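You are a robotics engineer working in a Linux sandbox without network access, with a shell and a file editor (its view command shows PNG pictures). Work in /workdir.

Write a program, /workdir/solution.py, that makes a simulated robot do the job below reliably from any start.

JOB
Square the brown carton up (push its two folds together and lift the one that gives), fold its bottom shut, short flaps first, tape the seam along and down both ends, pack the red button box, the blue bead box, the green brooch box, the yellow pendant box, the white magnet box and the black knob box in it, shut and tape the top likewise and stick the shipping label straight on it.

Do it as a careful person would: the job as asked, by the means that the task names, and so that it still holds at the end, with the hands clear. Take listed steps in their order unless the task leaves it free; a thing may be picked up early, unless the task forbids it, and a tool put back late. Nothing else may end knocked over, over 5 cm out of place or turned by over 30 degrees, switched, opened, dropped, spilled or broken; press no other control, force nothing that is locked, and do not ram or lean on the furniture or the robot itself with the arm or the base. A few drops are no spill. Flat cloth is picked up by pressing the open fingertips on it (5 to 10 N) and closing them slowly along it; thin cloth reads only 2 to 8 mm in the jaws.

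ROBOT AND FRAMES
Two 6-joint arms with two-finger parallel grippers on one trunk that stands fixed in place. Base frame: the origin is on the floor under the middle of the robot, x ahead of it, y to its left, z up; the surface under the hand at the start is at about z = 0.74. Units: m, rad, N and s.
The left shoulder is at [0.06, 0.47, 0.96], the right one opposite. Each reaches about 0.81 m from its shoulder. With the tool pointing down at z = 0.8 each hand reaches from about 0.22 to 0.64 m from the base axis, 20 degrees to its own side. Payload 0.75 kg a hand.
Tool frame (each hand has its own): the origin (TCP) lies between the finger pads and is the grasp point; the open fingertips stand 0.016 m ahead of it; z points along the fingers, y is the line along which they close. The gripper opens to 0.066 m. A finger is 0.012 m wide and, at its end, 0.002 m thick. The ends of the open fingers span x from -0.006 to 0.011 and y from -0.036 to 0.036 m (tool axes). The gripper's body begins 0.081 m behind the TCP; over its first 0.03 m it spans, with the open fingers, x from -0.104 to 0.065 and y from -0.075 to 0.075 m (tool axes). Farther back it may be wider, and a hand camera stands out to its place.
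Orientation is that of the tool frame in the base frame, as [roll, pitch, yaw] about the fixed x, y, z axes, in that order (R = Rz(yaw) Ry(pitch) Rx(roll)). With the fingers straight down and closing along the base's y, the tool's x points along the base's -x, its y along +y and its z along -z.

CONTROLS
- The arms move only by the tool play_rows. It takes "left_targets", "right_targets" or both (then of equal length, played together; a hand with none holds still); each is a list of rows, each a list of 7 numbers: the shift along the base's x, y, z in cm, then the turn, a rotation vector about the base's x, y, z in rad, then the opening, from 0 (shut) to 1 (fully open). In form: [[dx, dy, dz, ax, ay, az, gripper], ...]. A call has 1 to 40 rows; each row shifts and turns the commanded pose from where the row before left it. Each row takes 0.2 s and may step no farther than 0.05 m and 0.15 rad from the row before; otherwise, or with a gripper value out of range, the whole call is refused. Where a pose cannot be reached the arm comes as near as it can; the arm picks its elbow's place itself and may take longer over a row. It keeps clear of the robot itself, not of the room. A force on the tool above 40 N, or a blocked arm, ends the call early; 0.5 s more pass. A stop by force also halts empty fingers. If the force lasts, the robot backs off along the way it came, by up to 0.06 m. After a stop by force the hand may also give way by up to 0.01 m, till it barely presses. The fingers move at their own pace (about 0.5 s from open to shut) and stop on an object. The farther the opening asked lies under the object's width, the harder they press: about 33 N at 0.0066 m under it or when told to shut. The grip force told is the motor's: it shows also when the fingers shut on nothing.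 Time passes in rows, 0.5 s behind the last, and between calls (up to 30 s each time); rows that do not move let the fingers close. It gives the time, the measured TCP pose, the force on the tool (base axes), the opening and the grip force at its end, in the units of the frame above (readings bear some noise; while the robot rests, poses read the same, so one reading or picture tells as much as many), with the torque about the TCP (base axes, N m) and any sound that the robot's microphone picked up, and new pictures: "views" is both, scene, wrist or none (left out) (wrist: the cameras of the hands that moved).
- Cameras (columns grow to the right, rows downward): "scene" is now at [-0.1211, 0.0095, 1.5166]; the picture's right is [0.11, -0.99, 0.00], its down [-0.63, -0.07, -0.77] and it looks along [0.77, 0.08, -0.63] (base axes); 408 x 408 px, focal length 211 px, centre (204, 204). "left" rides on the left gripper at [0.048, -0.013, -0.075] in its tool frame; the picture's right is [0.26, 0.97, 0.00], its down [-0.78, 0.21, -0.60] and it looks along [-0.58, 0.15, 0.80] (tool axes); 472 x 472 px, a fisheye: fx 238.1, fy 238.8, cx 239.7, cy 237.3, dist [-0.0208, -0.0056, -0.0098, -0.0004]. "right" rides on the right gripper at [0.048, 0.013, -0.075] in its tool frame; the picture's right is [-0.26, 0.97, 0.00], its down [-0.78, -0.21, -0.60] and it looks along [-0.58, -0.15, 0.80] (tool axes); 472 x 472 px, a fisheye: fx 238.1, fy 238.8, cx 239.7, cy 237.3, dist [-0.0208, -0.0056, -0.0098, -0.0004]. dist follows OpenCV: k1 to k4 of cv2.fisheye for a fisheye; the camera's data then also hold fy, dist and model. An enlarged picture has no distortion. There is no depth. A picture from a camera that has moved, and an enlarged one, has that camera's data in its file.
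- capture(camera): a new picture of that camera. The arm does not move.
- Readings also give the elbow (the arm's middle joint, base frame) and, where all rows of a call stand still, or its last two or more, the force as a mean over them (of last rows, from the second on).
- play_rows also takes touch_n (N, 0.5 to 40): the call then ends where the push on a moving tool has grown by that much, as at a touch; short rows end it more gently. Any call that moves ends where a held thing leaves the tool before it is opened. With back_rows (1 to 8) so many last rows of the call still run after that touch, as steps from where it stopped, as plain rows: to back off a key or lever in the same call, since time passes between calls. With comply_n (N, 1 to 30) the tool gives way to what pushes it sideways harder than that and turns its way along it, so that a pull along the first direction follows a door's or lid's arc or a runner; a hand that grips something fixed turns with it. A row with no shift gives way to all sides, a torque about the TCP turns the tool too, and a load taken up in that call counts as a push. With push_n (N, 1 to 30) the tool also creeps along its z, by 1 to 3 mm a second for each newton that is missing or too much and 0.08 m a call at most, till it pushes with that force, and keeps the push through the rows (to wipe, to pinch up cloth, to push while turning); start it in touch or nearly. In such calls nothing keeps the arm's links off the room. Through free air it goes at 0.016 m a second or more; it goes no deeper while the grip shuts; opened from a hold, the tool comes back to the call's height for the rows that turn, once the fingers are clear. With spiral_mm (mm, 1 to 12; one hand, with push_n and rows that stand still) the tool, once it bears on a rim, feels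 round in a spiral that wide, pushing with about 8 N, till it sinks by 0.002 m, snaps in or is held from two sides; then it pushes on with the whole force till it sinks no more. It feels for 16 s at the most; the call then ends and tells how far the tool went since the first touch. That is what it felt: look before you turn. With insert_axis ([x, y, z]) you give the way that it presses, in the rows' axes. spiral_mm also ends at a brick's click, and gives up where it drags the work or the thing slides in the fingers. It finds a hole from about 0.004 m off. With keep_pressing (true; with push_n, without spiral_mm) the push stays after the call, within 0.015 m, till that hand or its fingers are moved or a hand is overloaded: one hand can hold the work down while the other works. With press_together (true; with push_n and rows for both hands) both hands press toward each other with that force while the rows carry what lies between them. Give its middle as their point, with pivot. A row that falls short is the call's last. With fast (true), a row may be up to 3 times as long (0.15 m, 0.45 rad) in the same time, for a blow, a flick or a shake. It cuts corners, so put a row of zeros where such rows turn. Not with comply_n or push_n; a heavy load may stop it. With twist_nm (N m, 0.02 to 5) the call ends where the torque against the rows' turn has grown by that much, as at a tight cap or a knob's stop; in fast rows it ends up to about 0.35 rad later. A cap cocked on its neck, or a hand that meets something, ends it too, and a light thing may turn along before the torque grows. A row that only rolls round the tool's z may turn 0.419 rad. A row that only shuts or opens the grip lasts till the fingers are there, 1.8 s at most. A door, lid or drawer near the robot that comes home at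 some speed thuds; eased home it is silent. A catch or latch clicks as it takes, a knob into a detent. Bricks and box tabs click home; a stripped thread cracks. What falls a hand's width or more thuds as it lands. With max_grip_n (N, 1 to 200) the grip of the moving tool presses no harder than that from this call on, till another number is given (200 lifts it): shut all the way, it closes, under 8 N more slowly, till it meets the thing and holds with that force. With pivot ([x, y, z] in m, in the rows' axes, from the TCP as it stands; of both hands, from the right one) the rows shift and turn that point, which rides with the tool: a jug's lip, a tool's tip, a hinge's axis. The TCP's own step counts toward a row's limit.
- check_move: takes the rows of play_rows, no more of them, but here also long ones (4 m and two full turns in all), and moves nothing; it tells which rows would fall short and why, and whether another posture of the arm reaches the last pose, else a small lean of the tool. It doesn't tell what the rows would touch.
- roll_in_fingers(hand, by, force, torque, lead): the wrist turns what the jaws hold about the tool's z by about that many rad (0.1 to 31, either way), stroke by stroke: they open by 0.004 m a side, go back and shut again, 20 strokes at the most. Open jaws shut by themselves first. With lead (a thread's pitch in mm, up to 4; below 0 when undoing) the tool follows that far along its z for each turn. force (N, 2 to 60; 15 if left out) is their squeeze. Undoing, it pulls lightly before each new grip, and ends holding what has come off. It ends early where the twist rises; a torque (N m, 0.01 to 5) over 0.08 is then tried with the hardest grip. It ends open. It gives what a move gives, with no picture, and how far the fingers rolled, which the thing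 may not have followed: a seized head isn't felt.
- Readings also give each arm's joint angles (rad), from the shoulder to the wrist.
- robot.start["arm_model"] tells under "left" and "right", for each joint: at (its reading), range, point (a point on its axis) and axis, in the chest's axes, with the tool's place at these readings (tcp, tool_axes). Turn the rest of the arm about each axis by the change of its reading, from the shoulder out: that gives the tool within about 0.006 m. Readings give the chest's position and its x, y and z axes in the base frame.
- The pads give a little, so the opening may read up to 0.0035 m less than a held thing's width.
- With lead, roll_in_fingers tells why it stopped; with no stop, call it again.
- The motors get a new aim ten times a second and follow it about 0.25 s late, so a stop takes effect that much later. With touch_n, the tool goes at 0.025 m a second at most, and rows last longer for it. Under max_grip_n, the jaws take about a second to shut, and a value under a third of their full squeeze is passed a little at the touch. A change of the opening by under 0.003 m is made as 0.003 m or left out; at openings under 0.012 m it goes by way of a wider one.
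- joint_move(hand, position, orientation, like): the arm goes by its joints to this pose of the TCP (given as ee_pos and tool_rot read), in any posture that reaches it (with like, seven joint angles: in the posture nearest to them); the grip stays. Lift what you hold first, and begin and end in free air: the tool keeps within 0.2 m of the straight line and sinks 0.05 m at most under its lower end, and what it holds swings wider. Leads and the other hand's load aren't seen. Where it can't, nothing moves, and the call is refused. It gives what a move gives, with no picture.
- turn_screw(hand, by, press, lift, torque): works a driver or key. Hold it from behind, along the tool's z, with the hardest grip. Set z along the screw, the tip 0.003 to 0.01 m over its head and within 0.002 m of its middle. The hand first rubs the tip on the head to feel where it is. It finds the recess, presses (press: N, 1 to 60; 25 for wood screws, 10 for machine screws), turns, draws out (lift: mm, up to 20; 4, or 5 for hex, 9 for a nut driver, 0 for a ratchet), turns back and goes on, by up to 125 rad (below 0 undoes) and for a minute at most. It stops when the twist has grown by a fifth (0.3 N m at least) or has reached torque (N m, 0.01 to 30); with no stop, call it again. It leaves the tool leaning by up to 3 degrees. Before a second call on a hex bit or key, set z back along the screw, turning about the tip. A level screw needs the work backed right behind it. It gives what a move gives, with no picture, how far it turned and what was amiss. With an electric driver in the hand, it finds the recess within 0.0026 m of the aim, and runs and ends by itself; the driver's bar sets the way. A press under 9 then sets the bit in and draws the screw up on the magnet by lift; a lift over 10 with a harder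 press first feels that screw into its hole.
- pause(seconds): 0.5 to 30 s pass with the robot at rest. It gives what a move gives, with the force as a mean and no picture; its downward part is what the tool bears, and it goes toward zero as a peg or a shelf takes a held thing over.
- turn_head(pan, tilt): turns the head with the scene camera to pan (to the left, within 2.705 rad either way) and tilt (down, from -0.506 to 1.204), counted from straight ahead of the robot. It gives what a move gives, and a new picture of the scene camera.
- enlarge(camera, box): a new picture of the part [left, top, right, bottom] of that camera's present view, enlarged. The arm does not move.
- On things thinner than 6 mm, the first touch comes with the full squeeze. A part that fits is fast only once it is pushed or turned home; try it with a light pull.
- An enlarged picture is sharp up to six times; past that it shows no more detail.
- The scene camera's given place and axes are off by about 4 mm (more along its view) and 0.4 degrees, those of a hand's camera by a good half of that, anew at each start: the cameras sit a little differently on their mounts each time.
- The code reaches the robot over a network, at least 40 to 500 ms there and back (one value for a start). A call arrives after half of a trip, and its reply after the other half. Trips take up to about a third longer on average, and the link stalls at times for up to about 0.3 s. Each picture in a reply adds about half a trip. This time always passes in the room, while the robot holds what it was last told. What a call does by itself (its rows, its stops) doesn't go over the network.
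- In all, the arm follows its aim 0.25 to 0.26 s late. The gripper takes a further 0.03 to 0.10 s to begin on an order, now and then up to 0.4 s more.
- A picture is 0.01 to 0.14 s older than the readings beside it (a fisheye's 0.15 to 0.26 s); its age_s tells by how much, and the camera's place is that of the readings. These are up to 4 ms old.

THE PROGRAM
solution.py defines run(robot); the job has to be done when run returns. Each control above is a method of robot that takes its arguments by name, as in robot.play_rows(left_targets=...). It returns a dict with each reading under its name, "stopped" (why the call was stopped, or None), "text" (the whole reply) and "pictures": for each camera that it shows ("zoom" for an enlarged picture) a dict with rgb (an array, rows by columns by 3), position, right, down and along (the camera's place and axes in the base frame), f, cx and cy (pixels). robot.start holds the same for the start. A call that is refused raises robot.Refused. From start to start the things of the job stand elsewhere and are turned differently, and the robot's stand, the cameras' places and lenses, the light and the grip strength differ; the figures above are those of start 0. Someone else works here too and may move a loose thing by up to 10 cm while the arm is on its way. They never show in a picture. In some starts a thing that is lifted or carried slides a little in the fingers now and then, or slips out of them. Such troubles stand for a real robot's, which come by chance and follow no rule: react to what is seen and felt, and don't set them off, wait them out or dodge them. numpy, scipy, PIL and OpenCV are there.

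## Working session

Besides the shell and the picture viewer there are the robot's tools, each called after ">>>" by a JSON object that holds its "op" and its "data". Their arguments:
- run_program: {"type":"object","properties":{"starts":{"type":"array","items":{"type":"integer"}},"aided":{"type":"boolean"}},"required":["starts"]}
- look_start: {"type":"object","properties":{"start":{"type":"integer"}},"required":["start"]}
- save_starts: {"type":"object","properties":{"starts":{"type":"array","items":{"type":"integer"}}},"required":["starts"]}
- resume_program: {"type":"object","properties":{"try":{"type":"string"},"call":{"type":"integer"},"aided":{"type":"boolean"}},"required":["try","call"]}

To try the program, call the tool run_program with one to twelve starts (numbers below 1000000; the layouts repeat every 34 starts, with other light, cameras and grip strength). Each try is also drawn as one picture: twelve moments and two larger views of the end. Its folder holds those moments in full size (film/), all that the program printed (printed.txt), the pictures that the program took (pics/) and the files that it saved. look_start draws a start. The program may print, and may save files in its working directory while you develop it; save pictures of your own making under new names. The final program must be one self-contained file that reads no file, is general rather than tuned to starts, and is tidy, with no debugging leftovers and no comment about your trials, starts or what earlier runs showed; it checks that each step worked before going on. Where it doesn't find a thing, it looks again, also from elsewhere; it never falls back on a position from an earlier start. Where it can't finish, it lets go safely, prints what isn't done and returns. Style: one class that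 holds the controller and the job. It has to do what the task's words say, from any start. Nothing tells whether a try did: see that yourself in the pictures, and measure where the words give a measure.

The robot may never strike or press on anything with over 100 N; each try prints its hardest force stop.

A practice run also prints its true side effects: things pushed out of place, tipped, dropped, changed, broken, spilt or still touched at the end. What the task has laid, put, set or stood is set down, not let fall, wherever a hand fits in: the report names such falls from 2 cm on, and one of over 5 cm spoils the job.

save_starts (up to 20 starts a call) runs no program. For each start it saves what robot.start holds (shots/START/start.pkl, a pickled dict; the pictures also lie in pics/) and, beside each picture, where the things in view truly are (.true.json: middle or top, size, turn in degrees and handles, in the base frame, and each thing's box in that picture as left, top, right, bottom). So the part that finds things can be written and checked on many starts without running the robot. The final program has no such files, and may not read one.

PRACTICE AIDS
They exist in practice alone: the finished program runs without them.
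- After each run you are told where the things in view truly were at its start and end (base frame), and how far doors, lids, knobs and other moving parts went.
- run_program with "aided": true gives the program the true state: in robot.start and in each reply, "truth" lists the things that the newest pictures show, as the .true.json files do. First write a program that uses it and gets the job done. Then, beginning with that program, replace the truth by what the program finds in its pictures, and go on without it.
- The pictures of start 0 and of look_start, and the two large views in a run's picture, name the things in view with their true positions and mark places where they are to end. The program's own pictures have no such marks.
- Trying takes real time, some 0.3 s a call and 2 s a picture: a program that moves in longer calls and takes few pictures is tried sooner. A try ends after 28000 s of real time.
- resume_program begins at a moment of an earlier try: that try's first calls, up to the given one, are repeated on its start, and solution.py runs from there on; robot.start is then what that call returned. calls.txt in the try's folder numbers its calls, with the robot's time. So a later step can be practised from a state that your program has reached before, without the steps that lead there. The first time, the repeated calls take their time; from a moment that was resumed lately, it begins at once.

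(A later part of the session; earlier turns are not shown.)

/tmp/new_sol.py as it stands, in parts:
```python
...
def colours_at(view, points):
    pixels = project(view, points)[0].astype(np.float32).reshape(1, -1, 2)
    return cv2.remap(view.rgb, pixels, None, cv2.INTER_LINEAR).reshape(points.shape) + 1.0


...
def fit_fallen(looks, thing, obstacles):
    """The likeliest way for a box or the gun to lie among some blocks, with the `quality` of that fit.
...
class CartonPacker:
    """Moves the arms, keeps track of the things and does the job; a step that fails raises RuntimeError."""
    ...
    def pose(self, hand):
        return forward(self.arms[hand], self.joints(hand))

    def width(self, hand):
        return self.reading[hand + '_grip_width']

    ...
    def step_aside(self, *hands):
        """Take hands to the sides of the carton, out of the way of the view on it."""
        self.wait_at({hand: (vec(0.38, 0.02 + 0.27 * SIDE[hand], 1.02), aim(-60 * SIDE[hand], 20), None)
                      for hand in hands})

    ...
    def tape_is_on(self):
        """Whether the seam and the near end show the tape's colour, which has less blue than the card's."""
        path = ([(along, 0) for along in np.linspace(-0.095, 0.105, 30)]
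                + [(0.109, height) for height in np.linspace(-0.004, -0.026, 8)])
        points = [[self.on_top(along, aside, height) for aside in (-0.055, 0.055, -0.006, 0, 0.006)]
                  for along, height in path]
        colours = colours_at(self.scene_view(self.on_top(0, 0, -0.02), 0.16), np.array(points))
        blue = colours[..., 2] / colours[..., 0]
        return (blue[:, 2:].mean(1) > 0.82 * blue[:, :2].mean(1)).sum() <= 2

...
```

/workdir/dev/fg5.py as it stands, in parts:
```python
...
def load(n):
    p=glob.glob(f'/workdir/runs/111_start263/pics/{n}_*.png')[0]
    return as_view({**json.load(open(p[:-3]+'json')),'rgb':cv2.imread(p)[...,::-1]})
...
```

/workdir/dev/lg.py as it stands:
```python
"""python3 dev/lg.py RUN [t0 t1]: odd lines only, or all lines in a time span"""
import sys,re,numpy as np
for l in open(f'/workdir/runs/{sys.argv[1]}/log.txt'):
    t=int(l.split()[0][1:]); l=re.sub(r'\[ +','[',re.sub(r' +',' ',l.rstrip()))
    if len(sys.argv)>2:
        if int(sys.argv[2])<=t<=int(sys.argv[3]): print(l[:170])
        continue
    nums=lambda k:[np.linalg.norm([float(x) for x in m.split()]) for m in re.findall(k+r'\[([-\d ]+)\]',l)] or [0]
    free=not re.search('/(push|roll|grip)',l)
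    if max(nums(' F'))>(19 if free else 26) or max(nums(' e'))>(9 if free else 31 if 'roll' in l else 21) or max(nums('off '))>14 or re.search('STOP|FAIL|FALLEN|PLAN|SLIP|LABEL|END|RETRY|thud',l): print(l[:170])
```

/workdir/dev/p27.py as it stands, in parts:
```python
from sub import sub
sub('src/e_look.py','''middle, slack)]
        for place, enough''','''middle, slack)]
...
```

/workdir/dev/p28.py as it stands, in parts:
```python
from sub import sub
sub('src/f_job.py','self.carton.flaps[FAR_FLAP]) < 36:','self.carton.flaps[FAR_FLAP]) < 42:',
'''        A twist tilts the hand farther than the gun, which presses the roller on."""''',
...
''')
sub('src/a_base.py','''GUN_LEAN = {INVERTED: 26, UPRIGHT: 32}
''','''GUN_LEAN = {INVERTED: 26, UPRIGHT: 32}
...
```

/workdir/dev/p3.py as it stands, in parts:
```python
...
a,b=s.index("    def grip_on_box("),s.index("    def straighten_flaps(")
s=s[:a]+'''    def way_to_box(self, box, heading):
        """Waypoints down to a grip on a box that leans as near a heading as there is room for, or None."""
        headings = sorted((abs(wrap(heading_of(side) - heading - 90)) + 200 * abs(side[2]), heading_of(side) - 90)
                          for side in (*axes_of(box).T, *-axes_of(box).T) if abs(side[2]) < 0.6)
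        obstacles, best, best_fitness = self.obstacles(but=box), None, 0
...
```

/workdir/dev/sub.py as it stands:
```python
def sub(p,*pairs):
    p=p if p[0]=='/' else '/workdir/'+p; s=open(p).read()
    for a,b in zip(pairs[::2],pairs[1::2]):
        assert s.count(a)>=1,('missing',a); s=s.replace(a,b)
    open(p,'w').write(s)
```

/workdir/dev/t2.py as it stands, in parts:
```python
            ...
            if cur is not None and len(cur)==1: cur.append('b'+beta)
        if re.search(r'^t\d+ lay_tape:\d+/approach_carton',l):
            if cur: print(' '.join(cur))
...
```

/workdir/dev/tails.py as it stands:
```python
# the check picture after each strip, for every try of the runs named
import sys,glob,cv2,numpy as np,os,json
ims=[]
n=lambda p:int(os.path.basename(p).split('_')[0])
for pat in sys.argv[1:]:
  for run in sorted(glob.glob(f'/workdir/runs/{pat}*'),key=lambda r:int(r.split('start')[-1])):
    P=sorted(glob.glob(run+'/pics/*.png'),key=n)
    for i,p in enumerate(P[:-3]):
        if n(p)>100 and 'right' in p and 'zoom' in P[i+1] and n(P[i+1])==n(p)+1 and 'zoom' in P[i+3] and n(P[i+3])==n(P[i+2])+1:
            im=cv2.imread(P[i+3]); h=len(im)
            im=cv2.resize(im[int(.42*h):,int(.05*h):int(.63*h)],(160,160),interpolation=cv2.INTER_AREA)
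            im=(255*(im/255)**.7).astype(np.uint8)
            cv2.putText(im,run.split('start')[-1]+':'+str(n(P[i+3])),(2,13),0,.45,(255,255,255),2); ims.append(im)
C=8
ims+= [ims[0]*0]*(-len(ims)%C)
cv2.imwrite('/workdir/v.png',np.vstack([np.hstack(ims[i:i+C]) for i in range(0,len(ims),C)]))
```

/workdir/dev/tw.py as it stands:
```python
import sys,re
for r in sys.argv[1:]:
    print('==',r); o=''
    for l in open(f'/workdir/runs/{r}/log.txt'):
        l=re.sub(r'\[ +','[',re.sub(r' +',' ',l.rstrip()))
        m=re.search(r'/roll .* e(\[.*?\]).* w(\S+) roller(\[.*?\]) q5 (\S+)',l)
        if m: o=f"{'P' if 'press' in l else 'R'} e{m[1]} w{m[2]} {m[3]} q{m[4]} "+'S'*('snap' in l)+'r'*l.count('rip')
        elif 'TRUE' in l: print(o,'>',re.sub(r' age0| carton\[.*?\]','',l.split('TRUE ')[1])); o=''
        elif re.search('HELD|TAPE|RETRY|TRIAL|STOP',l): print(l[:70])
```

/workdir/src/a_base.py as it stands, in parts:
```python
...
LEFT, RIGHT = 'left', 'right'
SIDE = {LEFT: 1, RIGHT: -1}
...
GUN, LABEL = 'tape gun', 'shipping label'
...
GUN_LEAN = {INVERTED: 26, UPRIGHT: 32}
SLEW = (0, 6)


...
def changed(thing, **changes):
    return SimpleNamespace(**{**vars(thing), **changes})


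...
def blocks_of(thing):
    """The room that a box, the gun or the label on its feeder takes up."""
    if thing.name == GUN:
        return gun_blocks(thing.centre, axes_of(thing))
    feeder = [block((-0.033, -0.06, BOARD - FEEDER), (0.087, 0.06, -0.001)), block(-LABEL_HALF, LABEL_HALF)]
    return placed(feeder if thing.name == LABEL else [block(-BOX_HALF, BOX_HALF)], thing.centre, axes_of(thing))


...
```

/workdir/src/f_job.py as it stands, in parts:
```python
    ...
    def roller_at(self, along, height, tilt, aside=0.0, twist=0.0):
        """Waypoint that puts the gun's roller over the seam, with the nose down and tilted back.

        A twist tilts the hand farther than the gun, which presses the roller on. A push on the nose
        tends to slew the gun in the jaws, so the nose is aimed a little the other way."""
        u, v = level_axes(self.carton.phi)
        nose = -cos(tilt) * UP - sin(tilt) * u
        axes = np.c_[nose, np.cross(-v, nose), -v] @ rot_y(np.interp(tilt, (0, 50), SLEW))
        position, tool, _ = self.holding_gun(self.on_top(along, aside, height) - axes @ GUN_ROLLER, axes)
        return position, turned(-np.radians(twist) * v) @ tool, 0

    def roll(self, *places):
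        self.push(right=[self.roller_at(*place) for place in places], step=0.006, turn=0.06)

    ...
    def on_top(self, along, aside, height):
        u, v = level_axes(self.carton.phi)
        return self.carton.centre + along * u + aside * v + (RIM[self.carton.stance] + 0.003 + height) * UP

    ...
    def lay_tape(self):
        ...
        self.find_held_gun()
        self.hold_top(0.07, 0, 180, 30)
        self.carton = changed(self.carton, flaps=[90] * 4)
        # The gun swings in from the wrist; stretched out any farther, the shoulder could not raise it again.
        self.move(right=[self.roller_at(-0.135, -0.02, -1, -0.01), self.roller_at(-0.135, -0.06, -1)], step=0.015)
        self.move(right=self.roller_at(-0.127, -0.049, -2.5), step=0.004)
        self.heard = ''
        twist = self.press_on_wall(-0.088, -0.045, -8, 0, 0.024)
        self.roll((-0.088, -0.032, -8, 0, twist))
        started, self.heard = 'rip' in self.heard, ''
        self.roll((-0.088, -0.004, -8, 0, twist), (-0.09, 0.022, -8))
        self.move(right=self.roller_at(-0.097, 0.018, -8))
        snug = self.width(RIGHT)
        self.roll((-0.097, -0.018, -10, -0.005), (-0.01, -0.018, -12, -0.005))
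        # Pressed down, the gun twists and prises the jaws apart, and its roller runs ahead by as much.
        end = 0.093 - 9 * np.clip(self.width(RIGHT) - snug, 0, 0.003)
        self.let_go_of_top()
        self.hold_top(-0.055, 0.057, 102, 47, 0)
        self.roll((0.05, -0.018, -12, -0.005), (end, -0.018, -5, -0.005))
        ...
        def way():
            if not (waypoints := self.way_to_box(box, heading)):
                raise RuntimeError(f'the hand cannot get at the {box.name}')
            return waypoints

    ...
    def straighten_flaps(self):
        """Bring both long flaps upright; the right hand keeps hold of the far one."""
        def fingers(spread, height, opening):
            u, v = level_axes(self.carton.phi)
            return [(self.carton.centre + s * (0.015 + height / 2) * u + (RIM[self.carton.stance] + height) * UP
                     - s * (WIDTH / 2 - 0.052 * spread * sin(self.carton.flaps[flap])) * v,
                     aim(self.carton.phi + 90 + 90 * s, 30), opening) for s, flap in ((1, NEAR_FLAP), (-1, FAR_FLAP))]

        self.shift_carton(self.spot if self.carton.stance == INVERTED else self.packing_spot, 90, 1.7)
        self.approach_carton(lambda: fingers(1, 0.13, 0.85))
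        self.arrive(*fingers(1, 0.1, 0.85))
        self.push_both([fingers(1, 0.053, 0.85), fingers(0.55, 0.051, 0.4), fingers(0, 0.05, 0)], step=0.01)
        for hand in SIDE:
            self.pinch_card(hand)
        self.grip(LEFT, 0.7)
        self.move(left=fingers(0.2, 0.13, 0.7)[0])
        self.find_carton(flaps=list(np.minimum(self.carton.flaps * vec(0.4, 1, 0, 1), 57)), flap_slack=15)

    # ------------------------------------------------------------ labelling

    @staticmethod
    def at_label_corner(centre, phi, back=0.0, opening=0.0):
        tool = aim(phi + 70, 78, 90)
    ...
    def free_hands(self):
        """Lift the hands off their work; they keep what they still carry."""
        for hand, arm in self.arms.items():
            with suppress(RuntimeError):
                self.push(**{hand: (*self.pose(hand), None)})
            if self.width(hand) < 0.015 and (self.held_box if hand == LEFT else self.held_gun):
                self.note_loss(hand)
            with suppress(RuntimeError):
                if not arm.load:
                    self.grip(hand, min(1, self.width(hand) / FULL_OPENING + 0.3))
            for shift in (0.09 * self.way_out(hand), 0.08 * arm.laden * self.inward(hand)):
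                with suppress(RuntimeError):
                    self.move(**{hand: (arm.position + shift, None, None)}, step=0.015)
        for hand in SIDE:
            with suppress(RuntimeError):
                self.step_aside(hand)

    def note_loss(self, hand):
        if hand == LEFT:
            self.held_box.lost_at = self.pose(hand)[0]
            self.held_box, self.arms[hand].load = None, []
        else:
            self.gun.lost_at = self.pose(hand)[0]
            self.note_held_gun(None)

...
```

```bash
cd /workdir; for a in "112_start256 363 412" "112_start256 552 612" "112_start256 736 790" "106_start239 905 965" "109_start243 360 425"; do python3 dev/lg.py $a | grep -E "roller|LOOK|HELD|push" | sed -E 's/ r\[[^]]*\]//; s/press_on_wall:[0-9]+\/roll/P/; s/lay_tape://; s/heard: //; s/ tf.*//' | cut -c1-100; echo; done
```

```text
t363 HELD 21.4 [40 -17 12] beta 29.8
t375 hold_top:1699/push l[322 29 933] e[2 -4 16] F[-3 0 18]
t378 1719/move e[0 -3 -1] F[2 0 0] w21.8 roller[-136 -3 -61] q5 0.59
t379 1720/move e[1 1 3] F[1 0 -8] w21.8 roller[-129 1 -46] q5 0.61
t380 P e[8 -7 2] F[13 4 -2] w23.1 roller[-106 -2 -46] q5 0.62
t382 P e[9 -7 0] F[-6 -7 -6] w24.1 roller[-95 -1 -43] q5 0.66
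t383 P e[9 -7 0] F[-6 -6 -5] w25.2 roller[-85 -1 -40] q5 0.70
t385 1723/roll e[9 -7 -3] F[-3 -6 -6] w25.8 roller[-78 -2 -26] q5 0.74 rip
t387 1725/roll e[1 1 2] F[0 -1 -8] w21.8 roller[-90 2 25] q5 0.76
t388 1726/move e[-2 1 6] F[1 1 -1] w21.8 roller[-96 3 23] q5 0.76
t394 1728/roll e[2 -3 12] F[9 5 2] w24.8 roller[-8 -1 -4] q5 0.56 snap, rip, rip, rip, rip
t403 hold_top:1699/push l[471 30 932] e[4 -3 17] F[6 -4 14] w0.0
t407 1733/roll e[3 -4 15] F[6 6 5] w24.8 roller[68 -1 -1] q5 0.34 rip, rip
t411 1734/move e[2 -1 -4] F[1 -11 -4] w21.8 roller[102 -1 14] q5 0.99

t552 HELD 21.4 [38 -17 12] beta 28.9
t564 hold_top:1699/push l[329 21 933] e[1 -3 15] F[-3 0 15]
t567 1719/move e[-2 1 -1] F[2 1 -1] w21.8 roller[-133 -1 -61] q5 0.62
t568 1720/move e[2 -1 2] F[0 1 -8] w21.8 roller[-129 0 -47] q5 0.66
t570 P e[7 -7 1] F[13 2 -4] w23.5 roller[-104 -3 -46] q5 0.67 rip
t571 P e[10 -7 0] F[-6 -8 -5] w24.1 roller[-96 -1 -44] q5 0.70
t572 P e[9 -8 -1] F[-5 -6 -6] w25.2 roller[-88 -2 -41] q5 0.74
t574 1723/roll e[10 -8 -4] F[-5 -6 -8] w25.8 roller[-81 -2 -29] q5 0.77
t577 1725/roll e[1 1 4] F[2 0 -8] w21.8 roller[-92 4 26] q5 0.78
t578 1726/move e[0 0 1] F[-10 -5 -6] w21.8 roller[-96 2 20] q5 0.80
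t583 1728/roll e[0 -1 13] F[9 5 2] w24.8 roller[-7 -2 -3] q5 0.60 snap, rip, rip, rip, rip
t592 hold_top:1699/push l[479 26 932] e[4 -3 17] F[5 -2 14] w0.0
t597 1733/roll e[-3 0 15] F[4 5 1] w24.8 roller[73 -1 -2] q5 0.35 rip, rip
t602 1734/move e[-5 3 -1] F[-1 -8 -4] w22.4 roller[111 3 17] q5 0.92
t611 LOOK 1738/find_carton inv [402 -13] phi154 th88 f[90 90 90 90] q0.25 off [4 -3] err[-4 4] 0 -0 

t736 HELD 21.4 [39 -17 12] beta 29.7
t749 hold_top:1699/push l[332 16 934] e[1 -3 16] F[-3 -3 21]
t751 1719/move e[2 0 -2] F[2 0 0] w21.8 roller[-138 1 -62] q5 0.65
t753 1720/move e[-1 1 3] F[0 0 -9] w21.8 roller[-126 0 -46] q5 0.69
t754 P e[8 -9 2] F[14 3 -4] w23.1 roller[-106 -5 -46] q5 0.70
t756 P e[9 -9 1] F[-6 -6 -6] w24.1 roller[-96 -4 -43] q5 0.73 rip
t757 P e[10 -9 0] F[-5 -6 -6] w25.2 roller[-87 -4 -40] q5 0.78
t758 1723/roll e[11 -10 -4] F[-4 -5 -6] w25.5 roller[-84 -5 -29] q5 0.81
t762 1725/roll e[2 0 3] F[-1 -1 -9] w21.8 roller[-92 2 25] q5 0.82 rip, rip
t763 1726/move e[2 0 0] F[-10 -5 -6] w21.8 roller[-98 2 18] q5 0.83
t768 1728/roll e[-1 -2 16] F[8 4 3] w24.1 roller[-5 -2 -1] q5 0.65 rip, rip, rip, rip
t778 hold_top:1699/push l[477 20 932] e[-2 -5 17] F[0 1 12] w0.0
t783 1733/roll e[-3 -2 18] F[3 5 1] w24.1 roller[78 -3 1] q5 0.38 rip, rip
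t788 1734/move e[-3 1 1] F[0 -10 -5] w22.8 roller[107 0 20] q5 0.93

t906 1661/approach_carton e[3 -1 -1] F[-9 -3 -6] w21.8 roller[-152 -68 29] q5 0.80
t906 LOOK 1661/approach_carton upr [387 -6] phi151 th91 f[47 86 53 87] q0.28 off [0 0] err[2 -1] -0 
t908 HELD 20.8 [39 -17 20] beta 33.7
t920 hold_top:1648/push l[319 26 857] e[0 -5 12] F[-2 1 17]
t922 1668/move e[-4 -1 -3] F[1 0 -2] w21.8 roller[-133 -4 -63] q5 0.49
t924 1669/move e[3 0 5] F[0 1 -9] w21.8 roller[-130 2 -44] q5 0.53
t925 P e[6 -7 0] F[12 3 -6] w23.3 roller[-103 -2 -47] q5 0.54
t926 P e[8 -5 -1] F[-3 -5 -4] w24.4 roller[-94 0 -44] q5 0.58 rip
t928 P e[9 -7 -1] F[-2 -5 -3] w25.4 roller[-85 0 -40] q5 0.63
t929 1672/roll e[9 -8 0] F[5 -1 -10] w26.0 roller[-80 -1 -25] q5 0.66
t932 1674/roll e[-1 2 1] F[3 1 -6] w21.8 roller[-88 2 23] q5 0.65
t932 1675/move e[-1 1 1] F[-7 -4 -4] w21.8 roller[-95 1 19] q5 0.66
t938 1677/roll e[1 0 16] F[7 4 2] w24.6 roller[-5 2 0] q5 0.49 snap, rip, rip, rip, rip
t948 hold_top:1648/push l[470 23 856] e[3 -5 14] F[0 0 13] w0.0
t952 1682/roll e[2 -1 20] F[4 5 5] w24.6 roller[70 4 4] q5 0.22 rip, rip
t957 1683/move e[-1 3 -3] F[1 -9 -3] w22.1 roller[106 3 16] q5 1.06 rip
t960 HELD 21.6 [44 -17 23] beta 39.7
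t960 LOOK 1687/find_carton upr [391 -8] phi151 th91 f[90 90 90 90] q0.21 off [3 -2] err[5 -2] -0 -0 

t372 hold_top:1686/push l[322 31 933] e[0 -3 15] F[-2 0 16]
t375 1706/move e[2 -1 -2] F[1 0 -1] w21.8 roller[-137 0 -62] q5 0.55
t377 1707/move e[0 2 2] F[4 2 -7] w21.8 roller[-127 1 -47] q5 0.57
t378 P e[7 -9 -1] F[14 3 -4] w23.1 roller[-105 -4 -48] q5 0.58
t380 P e[8 -8 1] F[-5 -6 -4] w24.1 roller[-94 -2 -42] q5 0.62
t381 P e[10 -10 1] F[-4 -6 -4] w24.8 roller[-88 -2 -39] q5 0.66
t382 1710/roll e[9 -10 -2] F[5 0 -9] w24.8 roller[-86 -4 -28] q5 0.67 rip
t385 1712/roll e[2 -2 2] F[3 0 -6] w22.4 roller[-93 1 23] q5 0.70 rip
t386 1713/move e[0 0 3] F[-9 -4 -5] w21.8 roller[-97 2 20] q5 0.71
t391 1715/roll e[0 -3 14] F[7 3 2] w24.4 roller[-6 -2 -2] q5 0.52 snap, rip, rip, rip
t400 hold_top:1686/push l[472 29 932] e[3 -3 17] F[4 -2 13] w0.0
t405 1720/roll e[-4 0 12] F[4 6 0] w24.4 roller[80 -2 -4] q5 0.26 rip, rip
t409 1721/move e[-4 1 2] F[0 -8 -2] w22.1 roller[108 2 21] q5 0.95
t419 LOOK 1725/find_carton inv [392 -2] phi151 th88 f[90 90 90 90] q0.26 off [2 1] err[2 0] -0 -0 in
```

```bash
cd /workdir/dev && cat > p29.py <<'EOF'
from sub import sub
sub('src/a_base.py','SLEW = (0, 6)\n','')
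sub('src/f_job.py','np.interp(tilt, (0, 50), SLEW)','np.interp(tilt, (0, 50), (0, 6))',
'''which presses the roller on. A push on the nose
        tends to slew the gun in the jaws, so the nose is aimed a little the other way."""''',
'''which presses the roller on. Tilted far back,
        the gun tends to slew in the jaws under that push, so its nose is aimed a little the other way."""''',
'''        self.roll((-0.088, -0.032, -8, 0, twist))
''','''        # The more twist a weak grip needs, the lower the roller hangs.
        rise = -0.0008 * twist
        self.roll((-0.088, rise - 0.032, -8, 0, twist))
''','(-0.088, -0.004, -8, 0, twist)','(-0.088, rise - 0.004, -8, 0, twist)',
'''            if self.width(hand) < 0.015 and (self.held_box if hand == LEFT else self.held_gun):
                self.note_loss(hand)
''','''            self.note_if_empty(hand)
''','''        for hand in SIDE:
            with suppress(RuntimeError):
                self.step_aside(hand)

''','''        for hand in SIDE:
            with suppress(RuntimeError):
                self.step_aside(hand)
            self.note_if_empty(hand)

    def note_if_empty(self, hand):
        if self.width(hand) < 0.015 and (self.held_box if hand == LEFT else self.held_gun):
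            self.note_loss(hand)

''')
sub('src/e_look.py','np.linspace(-0.004, -0.026, 8)','np.linspace(-0.004, -0.052, 17)',
'''        if thing.name == GUN:
            places.insert(0, fit_fallen(looks, thing, obstacles).centre)
        for place, enough in zip(places, (30, 20, 8)):''','''        if thing.name == GUN and (glimpse := fit_fallen(looks, thing, obstacles)).quality > 16:
            places.insert(0, glimpse.centre)
        for place, enough in zip(places, (70, 70, 25) if thing.name == GUN else (30, 20, 8)):''')
EOF
python3 p29.py; cd ..; cat src/*.py > /tmp/new_sol.py; grep -h "FALLEN tape" runs/09[0-9]*/log.txt runs/1*/log.txt | sed -E 's/ +/ /g' | grep "up\[[-0-9. ]* 1\. *\]" | grep -oE " q[-0-9]+" | tr -d '\n'; echo; python3 - <<'EOF'
import sys,glob,pickle,cv2,collections
sys.path.insert(0,'/tmp'); from new_sol import *
C=collections.Counter()
for f in sorted(glob.glob('/workdir/runs/1[01]*/data.pkl')):
    for e in pickle.load(open(f,'rb')):
        if e['kind']!='tape': continue
        s=CartonPacker.__new__(CartonPacker); s.carton=e['prior']; v=changed(e['views'][0],rgb=cv2.imdecode(e['views'][0].rgb,1))
        path=[(a,0) for a in np.linspace(-.095,.105,30)]+[(.109,h) for h in np.linspace(-.004,-.052,17)]
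        col=colours_at(v,np.array([[s.on_top(a,x,h) for x in (-.055,.055,-.006,0,.006)] for a,h in path])); b=col[...,2]/col[...,0]
        r=b[:,2:].mean(1)/b[:,:2].mean(1); k=int((r>.82).sum()); C[k]+=1
        if k>1 or np.median(r[30:])>.68: print(f.split('/')[3],e['prior'].stance,k,np.median(r[:30]).round(2),np.median(r[30:]).round(2),r[32:].max().round(2))
print(C)
EOF
grep -n "note_loss" src/*.py; ./mk.sh "LIMIT=4000; LAST=20; TRIES=3; CLASS='Wall'; DROPS=()" dev/keys.py dev/x3.py dev/x10.py
```

```text
 q172 q170 q167 q187 q172 q181 q165 q184 q169 q177 q172 q59 q172 q61
100_start54 upright 13 0.62 0.98 1.07
100_start54 upright 13 0.61 1.0 1.1
104_start217 inverted 4 0.57 0.31 0.97
109_start232 inverted 17 0.6 0.99 1.02
112_start256 upright 11 0.58 0.98 1.11
Counter({0: 68, 1: 21, 13: 2, 4: 1, 17: 1, 11: 1})
src/f_job.py:866:            self.note_loss(hand)
src/f_job.py:868:    def note_loss(self, hand):
```

```bash
cd /workdir/dev && cat > p30.py <<'EOF'
from sub import sub
sub('src/f_job.py','''    def note_if_empty(self, hand):
        if self.width(hand) < 0.015 and (self.held_box if hand == LEFT else self.held_gun):
            self.note_loss(hand)

    def note_loss(self, hand):
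        if hand == LEFT:
''','''    def note_if_empty(self, hand):
        if self.width(hand) >= 0.015:
            return
        if hand == LEFT and self.held_box:
''','''        else:
            self.gun.lost_at = self.pose(hand)[0]''','''        if hand == RIGHT and self.held_gun:
            self.gun.lost_at = self.pose(hand)[0]''')
EOF
python3 p30.py; cd ..; sed -n 843,876p src/f_job.py; ./mk.sh "LIMIT=4000; LAST=20; TRIES=3; CLASS='Wall'; DROPS=()" dev/keys.py dev/x3.py dev/x10.py
```

```text
        up, back = (sum(self.fitness(hand, (arm.position + distance * way, arm.axes, arm.opening), obstacles, 0.015)
                        for distance in (0.03, 0.06, 0.09)) for way in (UP, -arm.axes[:, 2]))
        return -arm.axes[:, 2] if back > up + 0.8 and not arm.load else UP

    def free_hands(self):
        """Lift the hands off their work; they keep what they still carry."""
        for hand, arm in self.arms.items():
            with suppress(RuntimeError):
                self.push(**{hand: (*self.pose(hand), None)})
            self.note_if_empty(hand)
            with suppress(RuntimeError):
                if not arm.load:
                    self.grip(hand, min(1, self.width(hand) / FULL_OPENING + 0.3))
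            for shift in (0.09 * self.way_out(hand), 0.08 * arm.laden * self.inward(hand)):
                with suppress(RuntimeError):
                    self.move(**{hand: (arm.position + shift, None, None)}, step=0.015)
        for hand in SIDE:
            with suppress(RuntimeError):
                self.step_aside(hand)
            self.note_if_empty(hand)

    def note_if_empty(self, hand):
        if self.width(hand) >= 0.015:
            return
        if hand == LEFT and self.held_box:
            self.held_box.lost_at = self.pose(hand)[0]
            self.held_box, self.arms[hand].load = None, []
        if hand == RIGHT and self.held_gun:
            self.gun.lost_at = self.pose(hand)[0]
            self.note_held_gun(None)

    def attempt(self, action, tries=7):
        """Do an action; after a mishap free the hands, see how the carton stands now and try again."""
        for tries_left in reversed(range(tries)):
```

>>> {"op": "run_program", "data": {"starts": [231,232,239,243,258,260], "aided": true}}

```text
start 231: the program ran to its end; ended at 939 s after 477 calls; force stops 0; side effects: tape gun is still touched; picture: runs/114_start231/film.png
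truly, at the start (base frame, m): red button box middle [0.358, 0.467, 0.769], turned -83.0 degrees; brown carton inside top [0.377, 0.174, 0.818], turned -82.0 degrees; blue bead box middle [0.365, 0.373, 0.769], turned -90.0 degrees; green brooch box middle [0.448, 0.473, 0.769], turned -85.0 degrees; yellow pendant box middle [0.455, 0.379, 0.769], turned -83.0 degrees; white magnet box middle [0.538, 0.479, 0.769], turned -90.0 degrees; black knob box middle [0.544, 0.386, 0.769], turned -85.0 degrees; shipping label middle [0.433, -0.317, 0.827], turned -88.0 degrees; brown carton back bottom flap middle [0.353, 0.019, 0.751], turned to 0.0 degrees (shut 90.0, open 0.0); brown carton back wall middle [0.439, 0.031, 0.751], turned to 178.0 degrees (shut 90.0, open 0.0); brown carton front bottom flap middle [0.334, 0.168, 0.742], turned to 0.0 degrees (shut 90.0, open 0.0); brown carton left bottom flap middle [0.333, 0.198, 0.748], turned to 0.0 degrees (shut 90.0, open 0.0); red tape gun middle [0.431, -0.169, 0.781], turned 2.0 degrees; brown carton left wall middle [0.415, 0.209, 0.748], turned to 2.0 degrees (shut 90.0, open 0.0); brown carton back top flap middle [0.524, 0.042, 0.751], turned to 0.0 degrees (shut 90.0, open 0.0); brown carton front top flap middle [0.505, 0.19, 0.742], turned to 0.0 degrees (shut 90.0, open 0.0)
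truly, at the end (base frame, m): brown carton middle [0.424, 0.089, 0.79], turned -30.0 degrees; black knob box middle [0.365, -0.016, 0.76], turned -119.0 degrees; shipping label middle [0.433, -0.317, 0.827], turned -88.0 degrees; red tape gun middle [0.495, -0.184, 1.061], turned 60.0 degrees; brown carton front top flap middle [0.405, 0.056, 0.838], turned to 90.3 degrees (shut 90.0, open 0.0); brown carton left top flap middle [0.329, 0.056, 0.834], turned to 90.0 degrees (shut 90.0, open 0.0); brown carton right top flap middle [0.447, -0.014, 0.834], turned to 90.0 degrees (shut 90.0, open 0.0); brown carton back top flap middle [0.371, -0.014, 0.838], turned to 90.3 degrees (shut 90.0, open 0.0); brown carton left wall middle [0.295, 0.074, 0.79], turned to 88.3 degrees (shut 90.0, open 0.0); brown carton right wall middle [0.481, -0.032, 0.79], turned to 88.3 degrees (shut 90.0, open 0.0); brown carton back wall middle [0.352, -0.047, 0.79], turned to 91.7 degrees (shut 90.0, open 0.0); order board middle [0.451, 0.426, 0.746], turned -86.0 degrees; carton leaflet middle [0.762, 0.198, 0.873], turned -98.0 degrees; label feeder middle [0.459, -0.316, 0.789], turned -88.0 degrees; tape board middle [0.435, -0.244, 0.746], turned -88.0 degrees
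truly, parts that move: brown carton back bottom flap turns from 90 (shut) to 0 (open) degrees: 0 at the start, -1.8 to 90.3 on the way, 90 at the end; brown carton back wall turns from 90 (shut) to 0 (open) degrees: 178 at the start, 45 to 178 on the way, 91.7 at the end; brown carton front bottom flap turns from 90 (shut) to 0 (open) degrees: 0 at the start, 0 to 90.3 on the way, 90 at the end; brown carton left bottom flap turns from 90 (shut) to 0 (open) degrees: 0 at the start, 0 to 114.8 on the way, 89.7 at the end; brown carton left wall turns from 90 (shut) to 0 (open) degrees: 2 at the start, 2 to 135 on the way, 88.3 at the end; brown carton back top flap turns from 90 (shut) to 0 (open) degrees: 0 at the start, -71.2 to 90.3 on the way, 90.3 at the end; brown carton front top flap turns from 90 (shut) to 0 (open) degrees: 0 at the start, -67.5 to 90.3 on the way, 90.3 at the end; brown carton left top flap turns from 90 (shut) to 0 (open) degrees: 0 at the start, 0 to 107.7 on the way, 90 at the end
t938 END upr [388  21] phi150 th92 f[90 90 90 90] tilt[1 0 1] age0 real 1277

start 232: the program ran to its end; ended at 997 s after 450 calls; force stops 0; side effects: tape gun is still touched; picture: runs/114_start232/film.png
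truly, at the start (base frame, m): brown carton middle [0.439, 0.154, 0.742], turned -80.0 degrees; red button box middle [0.372, 0.448, 0.769], turned -87.0 degrees; brown carton inside top [0.397, 0.147, 0.818], turned -80.0 degrees; blue bead box middle [0.372, 0.354, 0.769], turned -94.0 degrees; green brooch box middle [0.462, 0.448, 0.769], turned -89.0 degrees; yellow pendant box middle [0.462, 0.354, 0.769], turned -87.0 degrees; white magnet box middle [0.552, 0.447, 0.769], turned -94.0 degrees; black knob box middle [0.552, 0.353, 0.769], turned -89.0 degrees; shipping label middle [0.436, -0.341, 0.827], turned -89.0 degrees; brown carton back bottom flap middle [0.381, -0.009, 0.751], turned to 0.0 degrees (shut 90.0, open 0.0); brown carton front bottom flap middle [0.354, 0.139, 0.742], turned to 0.0 degrees (shut 90.0, open 0.0); brown carton left bottom flap middle [0.352, 0.169, 0.748], turned to 0.0 degrees (shut 90.0, open 0.0); brown carton back wall middle [0.466, 0.007, 0.751], turned to 178.0 degrees (shut 90.0, open 0.0); brown carton left wall middle [0.433, 0.184, 0.748], turned to 2.0 degrees (shut 90.0, open 0.0); brown carton back top flap middle [0.551, 0.022, 0.751], turned to 0.0 degrees (shut 90.0, open 0.0); order board middle [0.462, 0.401, 0.746], turned -90.0 degrees
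truly, at the end (base frame, m): brown carton middle [0.429, 0.068, 0.79], turned -29.0 degrees; black knob box middle [0.373, -0.035, 0.76], turned -119.0 degrees; shipping label middle [0.436, -0.341, 0.827], turned -89.0 degrees; red tape gun middle [0.5, -0.2, 1.077], turned 60.0 degrees; brown carton front top flap middle [0.41, 0.034, 0.838], turned to 90.3 degrees (shut 90.0, open 0.0); brown carton left top flap middle [0.333, 0.034, 0.834], turned to 90.0 degrees (shut 90.0, open 0.0); brown carton right top flap middle [0.452, -0.034, 0.834], turned to 90.0 degrees (shut 90.0, open 0.0); brown carton back top flap middle [0.376, -0.035, 0.838], turned to 90.3 degrees (shut 90.0, open 0.0); brown carton left wall middle [0.3, 0.052, 0.79], turned to 88.5 degrees (shut 90.0, open 0.0); brown carton right wall middle [0.486, -0.052, 0.79], turned to 88.5 degrees (shut 90.0, open 0.0); brown carton back wall middle [0.357, -0.068, 0.79], turned to 91.5 degrees (shut 90.0, open 0.0); order board middle [0.462, 0.401, 0.746], turned -90.0 degrees; label feeder middle [0.462, -0.341, 0.789], turned -89.0 degrees; carton leaflet middle [0.802, 0.178, 0.873], turned -95.0 degrees; tape board middle [0.44, -0.269, 0.746], turned -89.0 degrees
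truly, parts that move: brown carton back bottom flap turns from 90 (shut) to 0 (open) degrees: 0 at the start, -1.7 to 90.3 on the way, 90 at the end; brown carton front bottom flap turns from 90 (shut) to 0 (open) degrees: 0 at the start, -0.2 to 90.3 on the way, 90 at the end; brown carton left bottom flap turns from 90 (shut) to 0 (open) degrees: 0 at the start, 0 to 108.2 on the way, 89.7 at the end; brown carton back wall turns from 90 (shut) to 0 (open) degrees: 178 at the start, 45 to 178 on the way, 91.5 at the end; brown carton left wall turns from 90 (shut) to 0 (open) degrees: 2 at the start, 2 to 135 on the way, 88.5 at the end; brown carton back top flap turns from 90 (shut) to 0 (open) degrees: 0 at the start, -70.5 to 90.3 on the way, 90.3 at the end; brown carton left top flap turns from 90 (shut) to 0 (open) degrees: 0 at the start, 0 to 107.5 on the way, 90 at the end; brown carton front top flap turns from 90 (shut) to 0 (open) degrees: 0 at the start, -69.2 to 90.3 on the way, 90.3 at the end
t995 END upr [393   0] phi151 th92 f[90 90 90 90] tilt[1 1 1] age0 real 1293

start 239: the program ran to its end; ended at 902 s after 455 calls; force stops 0; side effects: tape gun is still touched; picture: runs/114_start239/film.png
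truly, at the start (base frame, m): red button box middle [0.468, 0.457, 0.769], turned -177.0 degrees; brown carton inside top [0.414, 0.095, 0.818], turned -122.0 degrees; blue bead box middle [0.374, 0.457, 0.769], turned 176.0 degrees; green brooch box middle [0.468, 0.367, 0.769], turned -179.0 degrees; yellow pendant box middle [0.374, 0.367, 0.769], turned -177.0 degrees; white magnet box middle [0.467, 0.277, 0.769], turned 176.0 degrees; black knob box middle [0.373, 0.277, 0.769], turned -179.0 degrees; brown carton back bottom flap middle [0.297, -0.01, 0.751], turned to 0.0 degrees (shut 90.0, open 0.0); brown carton back wall middle [0.371, -0.055, 0.751], turned to 178.0 degrees (shut 90.0, open 0.0); brown carton front bottom flap middle [0.376, 0.118, 0.742], turned to 0.0 degrees (shut 90.0, open 0.0); brown carton left bottom flap middle [0.395, 0.141, 0.748], turned to 0.0 degrees (shut 90.0, open 0.0); order board middle [0.421, 0.367, 0.746], turned 180.0 degrees; brown carton left wall middle [0.465, 0.098, 0.748], turned to 2.0 degrees (shut 90.0, open 0.0); brown carton back top flap middle [0.444, -0.1, 0.751], turned to 0.0 degrees (shut 90.0, open 0.0); brown carton front top flap middle [0.523, 0.027, 0.742], turned to 0.0 degrees (shut 90.0, open 0.0); brown carton left top flap middle [0.535, 0.055, 0.748], turned to 0.0 degrees (shut 90.0, open 0.0)
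truly, at the end (base frame, m): brown carton middle [0.423, 0.062, 0.79], turned -29.0 degrees; black knob box middle [0.371, -0.04, 0.76], turned 151.0 degrees; shipping label middle [0.445, -0.469, 0.827], turned -86.0 degrees; red tape gun middle [0.494, -0.277, 1.076], turned 60.0 degrees; brown carton front top flap middle [0.404, 0.028, 0.838], turned to 90.3 degrees (shut 90.0, open 0.0); brown carton left top flap middle [0.328, 0.028, 0.834], turned to 90.0 degrees (shut 90.0, open 0.0); brown carton right top flap middle [0.447, -0.04, 0.834], turned to 90.0 degrees (shut 90.0, open 0.0); brown carton back top flap middle [0.37, -0.041, 0.838], turned to 90.3 degrees (shut 90.0, open 0.0); brown carton left wall middle [0.294, 0.045, 0.79], turned to 88.5 degrees (shut 90.0, open 0.0); brown carton right wall middle [0.481, -0.058, 0.79], turned to 88.5 degrees (shut 90.0, open 0.0); brown carton back wall middle [0.352, -0.075, 0.79], turned to 91.5 degrees (shut 90.0, open 0.0); order board middle [0.421, 0.367, 0.746], turned 180.0 degrees; carton leaflet middle [0.734, 0.074, 0.873], turned -99.0 degrees; label feeder middle [0.471, -0.467, 0.789], turned -86.0 degrees; tape board middle [0.445, -0.397, 0.746], turned -86.0 degrees
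truly, parts that move: brown carton back bottom flap turns from 90 (shut) to 0 (open) degrees: 0 at the start, -1.7 to 90.3 on the way, 90 at the end; brown carton back wall turns from 90 (shut) to 0 (open) degrees: 178 at the start, 45 to 178 on the way, 91.5 at the end; brown carton front bottom flap turns from 90 (shut) to 0 (open) degrees: 0 at the start, -0.5 to 90.3 on the way, 90 at the end; brown carton left bottom flap turns from 90 (shut) to 0 (open) degrees: 0 at the start, 0 to 106.2 on the way, 89.7 at the end; brown carton left wall turns from 90 (shut) to 0 (open) degrees: 2 at the start, 2 to 135 on the way, 88.5 at the end; brown carton back top flap turns from 90 (shut) to 0 (open) degrees: 0 at the start, -69.6 to 90.3 on the way, 90.3 at the end; brown carton front top flap turns from 90 (shut) to 0 (open) degrees: 0 at the start, -69.4 to 90.3 on the way, 90.3 at the end; brown carton left top flap turns from 90 (shut) to 0 (open) degrees: 0 at the start, 0 to 107.3 on the way, 90 at the end
t901 END upr [387  -6] phi151 th92 f[90 90 90 90] tilt[1 1 1] age0 real 1236

start 243: the program ran to its end; ended at 1484 s after 725 calls; force stops 0; side effects: tape gun is still touched; picture: runs/114_start243/film.png
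truly, at the start (base frame, m): brown carton middle [0.427, 0.058, 0.742], turned -77.0 degrees; red button box middle [0.347, 0.351, 0.769], turned -88.0 degrees; brown carton inside top [0.386, 0.049, 0.818], turned -77.0 degrees; blue bead box middle [0.345, 0.257, 0.769], turned -95.0 degrees; green brooch box middle [0.437, 0.349, 0.769], turned -90.0 degrees; yellow pendant box middle [0.435, 0.255, 0.769], turned -88.0 degrees; white magnet box middle [0.527, 0.347, 0.769], turned -95.0 degrees; black knob box middle [0.525, 0.253, 0.769], turned -90.0 degrees; shipping label middle [0.428, -0.473, 0.827], turned -89.0 degrees; brown carton front bottom flap middle [0.343, 0.038, 0.742], turned to 0.0 degrees (shut 90.0, open 0.0); brown carton left bottom flap middle [0.34, 0.069, 0.748], turned to 0.0 degrees (shut 90.0, open 0.0); brown carton back bottom flap middle [0.378, -0.107, 0.751], turned to 0.0 degrees (shut 90.0, open 0.0); brown carton left wall middle [0.42, 0.088, 0.748], turned to 2.0 degrees (shut 90.0, open 0.0); brown carton back wall middle [0.462, -0.087, 0.751], turned to 178.0 degrees (shut 90.0, open 0.0); brown carton left top flap middle [0.5, 0.107, 0.748], turned to 0.0 degrees (shut 90.0, open 0.0); brown carton front top flap middle [0.511, 0.079, 0.742], turned to 0.0 degrees (shut 90.0, open 0.0)
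truly, at the end (base frame, m): brown carton middle [0.429, 0.057, 0.79], turned -28.0 degrees; black knob box middle [0.375, -0.047, 0.76], turned -118.0 degrees; shipping label middle [0.428, -0.473, 0.827], turned -89.0 degrees; red tape gun middle [0.495, -0.284, 1.076], turned 58.0 degrees; brown carton front top flap middle [0.41, 0.024, 0.838], turned to 90.3 degrees (shut 90.0, open 0.0); brown carton left top flap middle [0.334, 0.023, 0.834], turned to 90.0 degrees (shut 90.0, open 0.0); brown carton right top flap middle [0.454, -0.045, 0.834], turned to 90.0 degrees (shut 90.0, open 0.0); brown carton back top flap middle [0.377, -0.046, 0.838], turned to 90.3 degrees (shut 90.0, open 0.0); brown carton left wall middle [0.3, 0.04, 0.79], turned to 88.3 degrees (shut 90.0, open 0.0); brown carton right wall middle [0.488, -0.062, 0.79], turned to 88.3 degrees (shut 90.0, open 0.0); order board middle [0.436, 0.302, 0.746], turned -91.0 degrees; brown carton back wall middle [0.359, -0.08, 0.79], turned to 91.7 degrees (shut 90.0, open 0.0); carton leaflet middle [0.709, 0.073, 0.873], turned -89.0 degrees; label feeder middle [0.454, -0.473, 0.789], turned -89.0 degrees; tape board middle [0.432, -0.401, 0.746], turned -89.0 degrees
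truly, parts that move: brown carton front bottom flap turns from 90 (shut) to 0 (open) degrees: 0 at the start, 0 to 90.3 on the way, 90 at the end; brown carton left bottom flap turns from 90 (shut) to 0 (open) degrees: 0 at the start, 0 to 108.2 on the way, 89.7 at the end; brown carton back bottom flap turns from 90 (shut) to 0 (open) degrees: 0 at the start, -1.6 to 90.3 on the way, 90 at the end; brown carton left wall turns from 90 (shut) to 0 (open) degrees: 2 at the start, 2 to 135 on the way, 88.3 at the end; brown carton back wall turns from 90 (shut) to 0 (open) degrees: 178 at the start, 45 to 178 on the way, 91.7 at the end; brown carton left top flap turns from 90 (shut) to 0 (open) degrees: 0 at the start, 0 to 107.6 on the way, 90 at the end; brown carton front top flap turns from 90 (shut) to 0 (open) degrees: 0 at the start, -70.7 to 90.3 on the way, 90.3 at the end; brown carton back top flap turns from 90 (shut) to 0 (open) degrees: 0 at the start, -71.8 to 90.3 on the way, 90.3 at the end
t439 RETRY the tape does not cover the seam and both ends ['lay_tape:1755']
t1144 RETRY the tape does not cover the seam and both ends ['lay_tape:1755']
t1314 RETRY the tape does not cover the seam and both ends ['lay_tape:1755']
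t1483 END upr [394 -11] phi151 th92 f[90 90 90 90] tilt[1 1 1] age0 real 2078

start 258: the program ran to its end; ended at 1248 s after 623 calls; force stops 0; side effects: tape gun is still touched; picture: runs/114_start258/film.png
truly, at the start (base frame, m): brown carton middle [0.463, -0.021, 0.742], turned -92.0 degrees; red button box middle [0.438, 0.283, 0.769], turned -81.0 degrees; brown carton inside top [0.421, -0.019, 0.818], turned -92.0 degrees; blue bead box middle [0.449, 0.189, 0.769], turned -88.0 degrees; green brooch box middle [0.528, 0.292, 0.769], turned -83.0 degrees; yellow pendant box middle [0.538, 0.199, 0.769], turned -81.0 degrees; white magnet box middle [0.617, 0.302, 0.769], turned -88.0 degrees; black knob box middle [0.628, 0.209, 0.769], turned -83.0 degrees; shipping label middle [0.566, -0.523, 0.827], turned -92.0 degrees; brown carton front bottom flap middle [0.377, -0.018, 0.742], turned to 0.0 degrees (shut 90.0, open 0.0); brown carton back bottom flap middle [0.372, -0.168, 0.751], turned to 0.0 degrees (shut 90.0, open 0.0); brown carton left bottom flap middle [0.382, 0.012, 0.748], turned to 0.0 degrees (shut 90.0, open 0.0); order board middle [0.533, 0.246, 0.746], turned -84.0 degrees; brown carton left wall middle [0.464, 0.009, 0.748], turned to 2.0 degrees (shut 90.0, open 0.0); brown carton back wall middle [0.459, -0.17, 0.751], turned to 178.0 degrees (shut 90.0, open 0.0); brown carton left top flap middle [0.547, 0.007, 0.748], turned to 0.0 degrees (shut 90.0, open 0.0)
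truly, at the end (base frame, m): brown carton middle [0.457, 0.058, 0.79], turned -30.0 degrees; black knob box middle [0.402, -0.04, 0.76], turned 150.0 degrees; shipping label middle [0.566, -0.523, 0.827], turned -92.0 degrees; red tape gun middle [0.495, -0.334, 1.068], turned 61.0 degrees; brown carton front top flap middle [0.438, 0.025, 0.838], turned to 90.3 degrees (shut 90.0, open 0.0); brown carton left top flap middle [0.362, 0.026, 0.834], turned to 90.0 degrees (shut 90.0, open 0.0); brown carton right top flap middle [0.479, -0.046, 0.834], turned to 90.0 degrees (shut 90.0, open 0.0); brown carton back top flap middle [0.403, -0.044, 0.838], turned to 90.3 degrees (shut 90.0, open 0.0); order board middle [0.532, 0.247, 0.746], turned -84.0 degrees; brown carton left wall middle [0.328, 0.044, 0.79], turned to 88.1 degrees (shut 90.0, open 0.0); brown carton front bottom flap middle [0.438, 0.025, 0.742], turned to 90.0 degrees (shut 90.0, open 0.0); brown carton right wall middle [0.513, -0.064, 0.79], turned to 88.1 degrees (shut 90.0, open 0.0); brown carton back wall middle [0.384, -0.077, 0.79], turned to 91.9 degrees (shut 90.0, open 0.0); label feeder middle [0.592, -0.524, 0.789], turned -92.0 degrees; tape board middle [0.573, -0.451, 0.746], turned -92.0 degrees; carton leaflet middle [0.884, -0.024, 0.873], turned -83.0 degrees
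truly, parts that move: brown carton front bottom flap turns from 90 (shut) to 0 (open) degrees: 0 at the start, -1.4 to 90.3 on the way, 90 at the end; brown carton back bottom flap turns from 90 (shut) to 0 (open) degrees: 0 at the start, -2 to 90.3 on the way, 90 at the end; brown carton left bottom flap turns from 90 (shut) to 0 (open) degrees: 0 at the start, 0 to 107.9 on the way, 89.7 at the end; brown carton left wall turns from 90 (shut) to 0 (open) degrees: 2 at the start, 2 to 135 on the way, 88.1 at the end; brown carton back wall turns from 90 (shut) to 0 (open) degrees: 178 at the start, 45 to 178 on the way, 91.9 at the end; brown carton left top flap turns from 90 (shut) to 0 (open) degrees: 0 at the start, 0 to 106.6 on the way, 90 at the end; brown carton back top flap turns from 90 (shut) to 0 (open) degrees: 0 at the start, -71.2 to 90.3 on the way, 90.3 at the end; brown carton front top flap turns from 90 (shut) to 0 (open) degrees: 0 at the start, -71.4 to 90.3 on the way, 90.3 at the end
t252 RETRY the far flap does not stay over the short flaps ['shut_end:1482', 'fold_flaps:1425']
t562 RETRY the tape does not cover the seam and both ends ['lay_tape:1755']
t1247 END upr [420 -10] phi150 th92 f[90 90 90 90] tilt[1 1 1] age0 real 1670

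start 260: the program ran to its end; ended at 944 s after 543 calls; force stops 0; side effects: tape gun is still touched; picture: runs/114_start260/film.png
truly, at the start (base frame, m): red button box middle [0.429, 0.441, 0.769], turned -83.0 degrees; brown carton inside top [0.437, 0.161, 0.818], turned -94.0 degrees; blue bead box middle [0.435, 0.347, 0.769], turned -90.0 degrees; green brooch box middle [0.519, 0.447, 0.769], turned -85.0 degrees; yellow pendant box middle [0.525, 0.353, 0.769], turned -83.0 degrees; white magnet box middle [0.608, 0.454, 0.769], turned -90.0 degrees; black knob box middle [0.615, 0.36, 0.769], turned -85.0 degrees; shipping label middle [0.547, -0.372, 0.827], turned -90.0 degrees; brown carton back bottom flap middle [0.382, 0.014, 0.751], turned to 0.0 degrees (shut 90.0, open 0.0); brown carton back wall middle [0.468, 0.008, 0.751], turned to 178.0 degrees (shut 90.0, open 0.0); brown carton front bottom flap middle [0.393, 0.164, 0.742], turned to 0.0 degrees (shut 90.0, open 0.0); brown carton left bottom flap middle [0.399, 0.193, 0.748], turned to 0.0 degrees (shut 90.0, open 0.0); brown carton left wall middle [0.481, 0.188, 0.748], turned to 2.0 degrees (shut 90.0, open 0.0); brown carton back top flap middle [0.555, 0.002, 0.751], turned to 0.0 degrees (shut 90.0, open 0.0); brown carton front top flap middle [0.565, 0.152, 0.742], turned to 0.0 degrees (shut 90.0, open 0.0); order board middle [0.522, 0.4, 0.746], turned -86.0 degrees
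truly, at the end (base frame, m): brown carton middle [0.447, 0.056, 0.79], turned -30.0 degrees; black knob box middle [0.392, -0.044, 0.76], turned -120.0 degrees; shipping label middle [0.547, -0.372, 0.827], turned -90.0 degrees; red tape gun middle [0.491, -0.217, 1.081], turned 63.0 degrees; brown carton front top flap middle [0.428, 0.023, 0.838], turned to 90.3 degrees (shut 90.0, open 0.0); brown carton left top flap middle [0.351, 0.023, 0.834], turned to 90.0 degrees (shut 90.0, open 0.0); brown carton right top flap middle [0.469, -0.046, 0.834], turned to 90.0 degrees (shut 90.0, open 0.0); brown carton back top flap middle [0.392, -0.046, 0.838], turned to 90.3 degrees (shut 90.0, open 0.0); brown carton left wall middle [0.317, 0.042, 0.79], turned to 88.8 degrees (shut 90.0, open 0.0); brown carton front bottom flap middle [0.428, 0.023, 0.742], turned to 90.0 degrees (shut 90.0, open 0.0); brown carton right wall middle [0.503, -0.064, 0.79], turned to 88.8 degrees (shut 90.0, open 0.0); brown carton back wall middle [0.373, -0.079, 0.79], turned to 91.2 degrees (shut 90.0, open 0.0); order board middle [0.522, 0.4, 0.746], turned -86.0 degrees; label feeder middle [0.573, -0.372, 0.789], turned -90.0 degrees; tape board middle [0.552, -0.3, 0.746], turned -90.0 degrees; carton leaflet middle [0.851, 0.164, 0.873], turned -102.0 degrees
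truly, parts that move: brown carton back bottom flap turns from 90 (shut) to 0 (open) degrees: 0 at the start, -1.7 to 90.3 on the way, 90.1 at the end; brown carton back wall turns from 90 (shut) to 0 (open) degrees: 178 at the start, 45 to 178 on the way, 91.2 at the end; brown carton front bottom flap turns from 90 (shut) to 0 (open) degrees: 0 at the start, -1.7 to 90.3 on the way, 90 at the end; brown carton left bottom flap turns from 90 (shut) to 0 (open) degrees: 0 at the start, 0 to 109.6 on the way, 89.7 at the end; brown carton left wall turns from 90 (shut) to 0 (open) degrees: 2 at the start, 2 to 135 on the way, 88.8 at the end; brown carton back top flap turns from 90 (shut) to 0 (open) degrees: 0 at the start, -62 to 90.3 on the way, 90.3 at the end; brown carton front top flap turns from 90 (shut) to 0 (open) degrees: 0 at the start, -77 to 90.3 on the way, 90.3 at the end; brown carton left top flap turns from 90 (shut) to 0 (open) degrees: 0 at the start, -1.1 to 106.6 on the way, 90 at the end
t943 END upr [410 -11] phi150 th91 f[90 90 90 90] tilt[1 1 1] age0 real 1242
```

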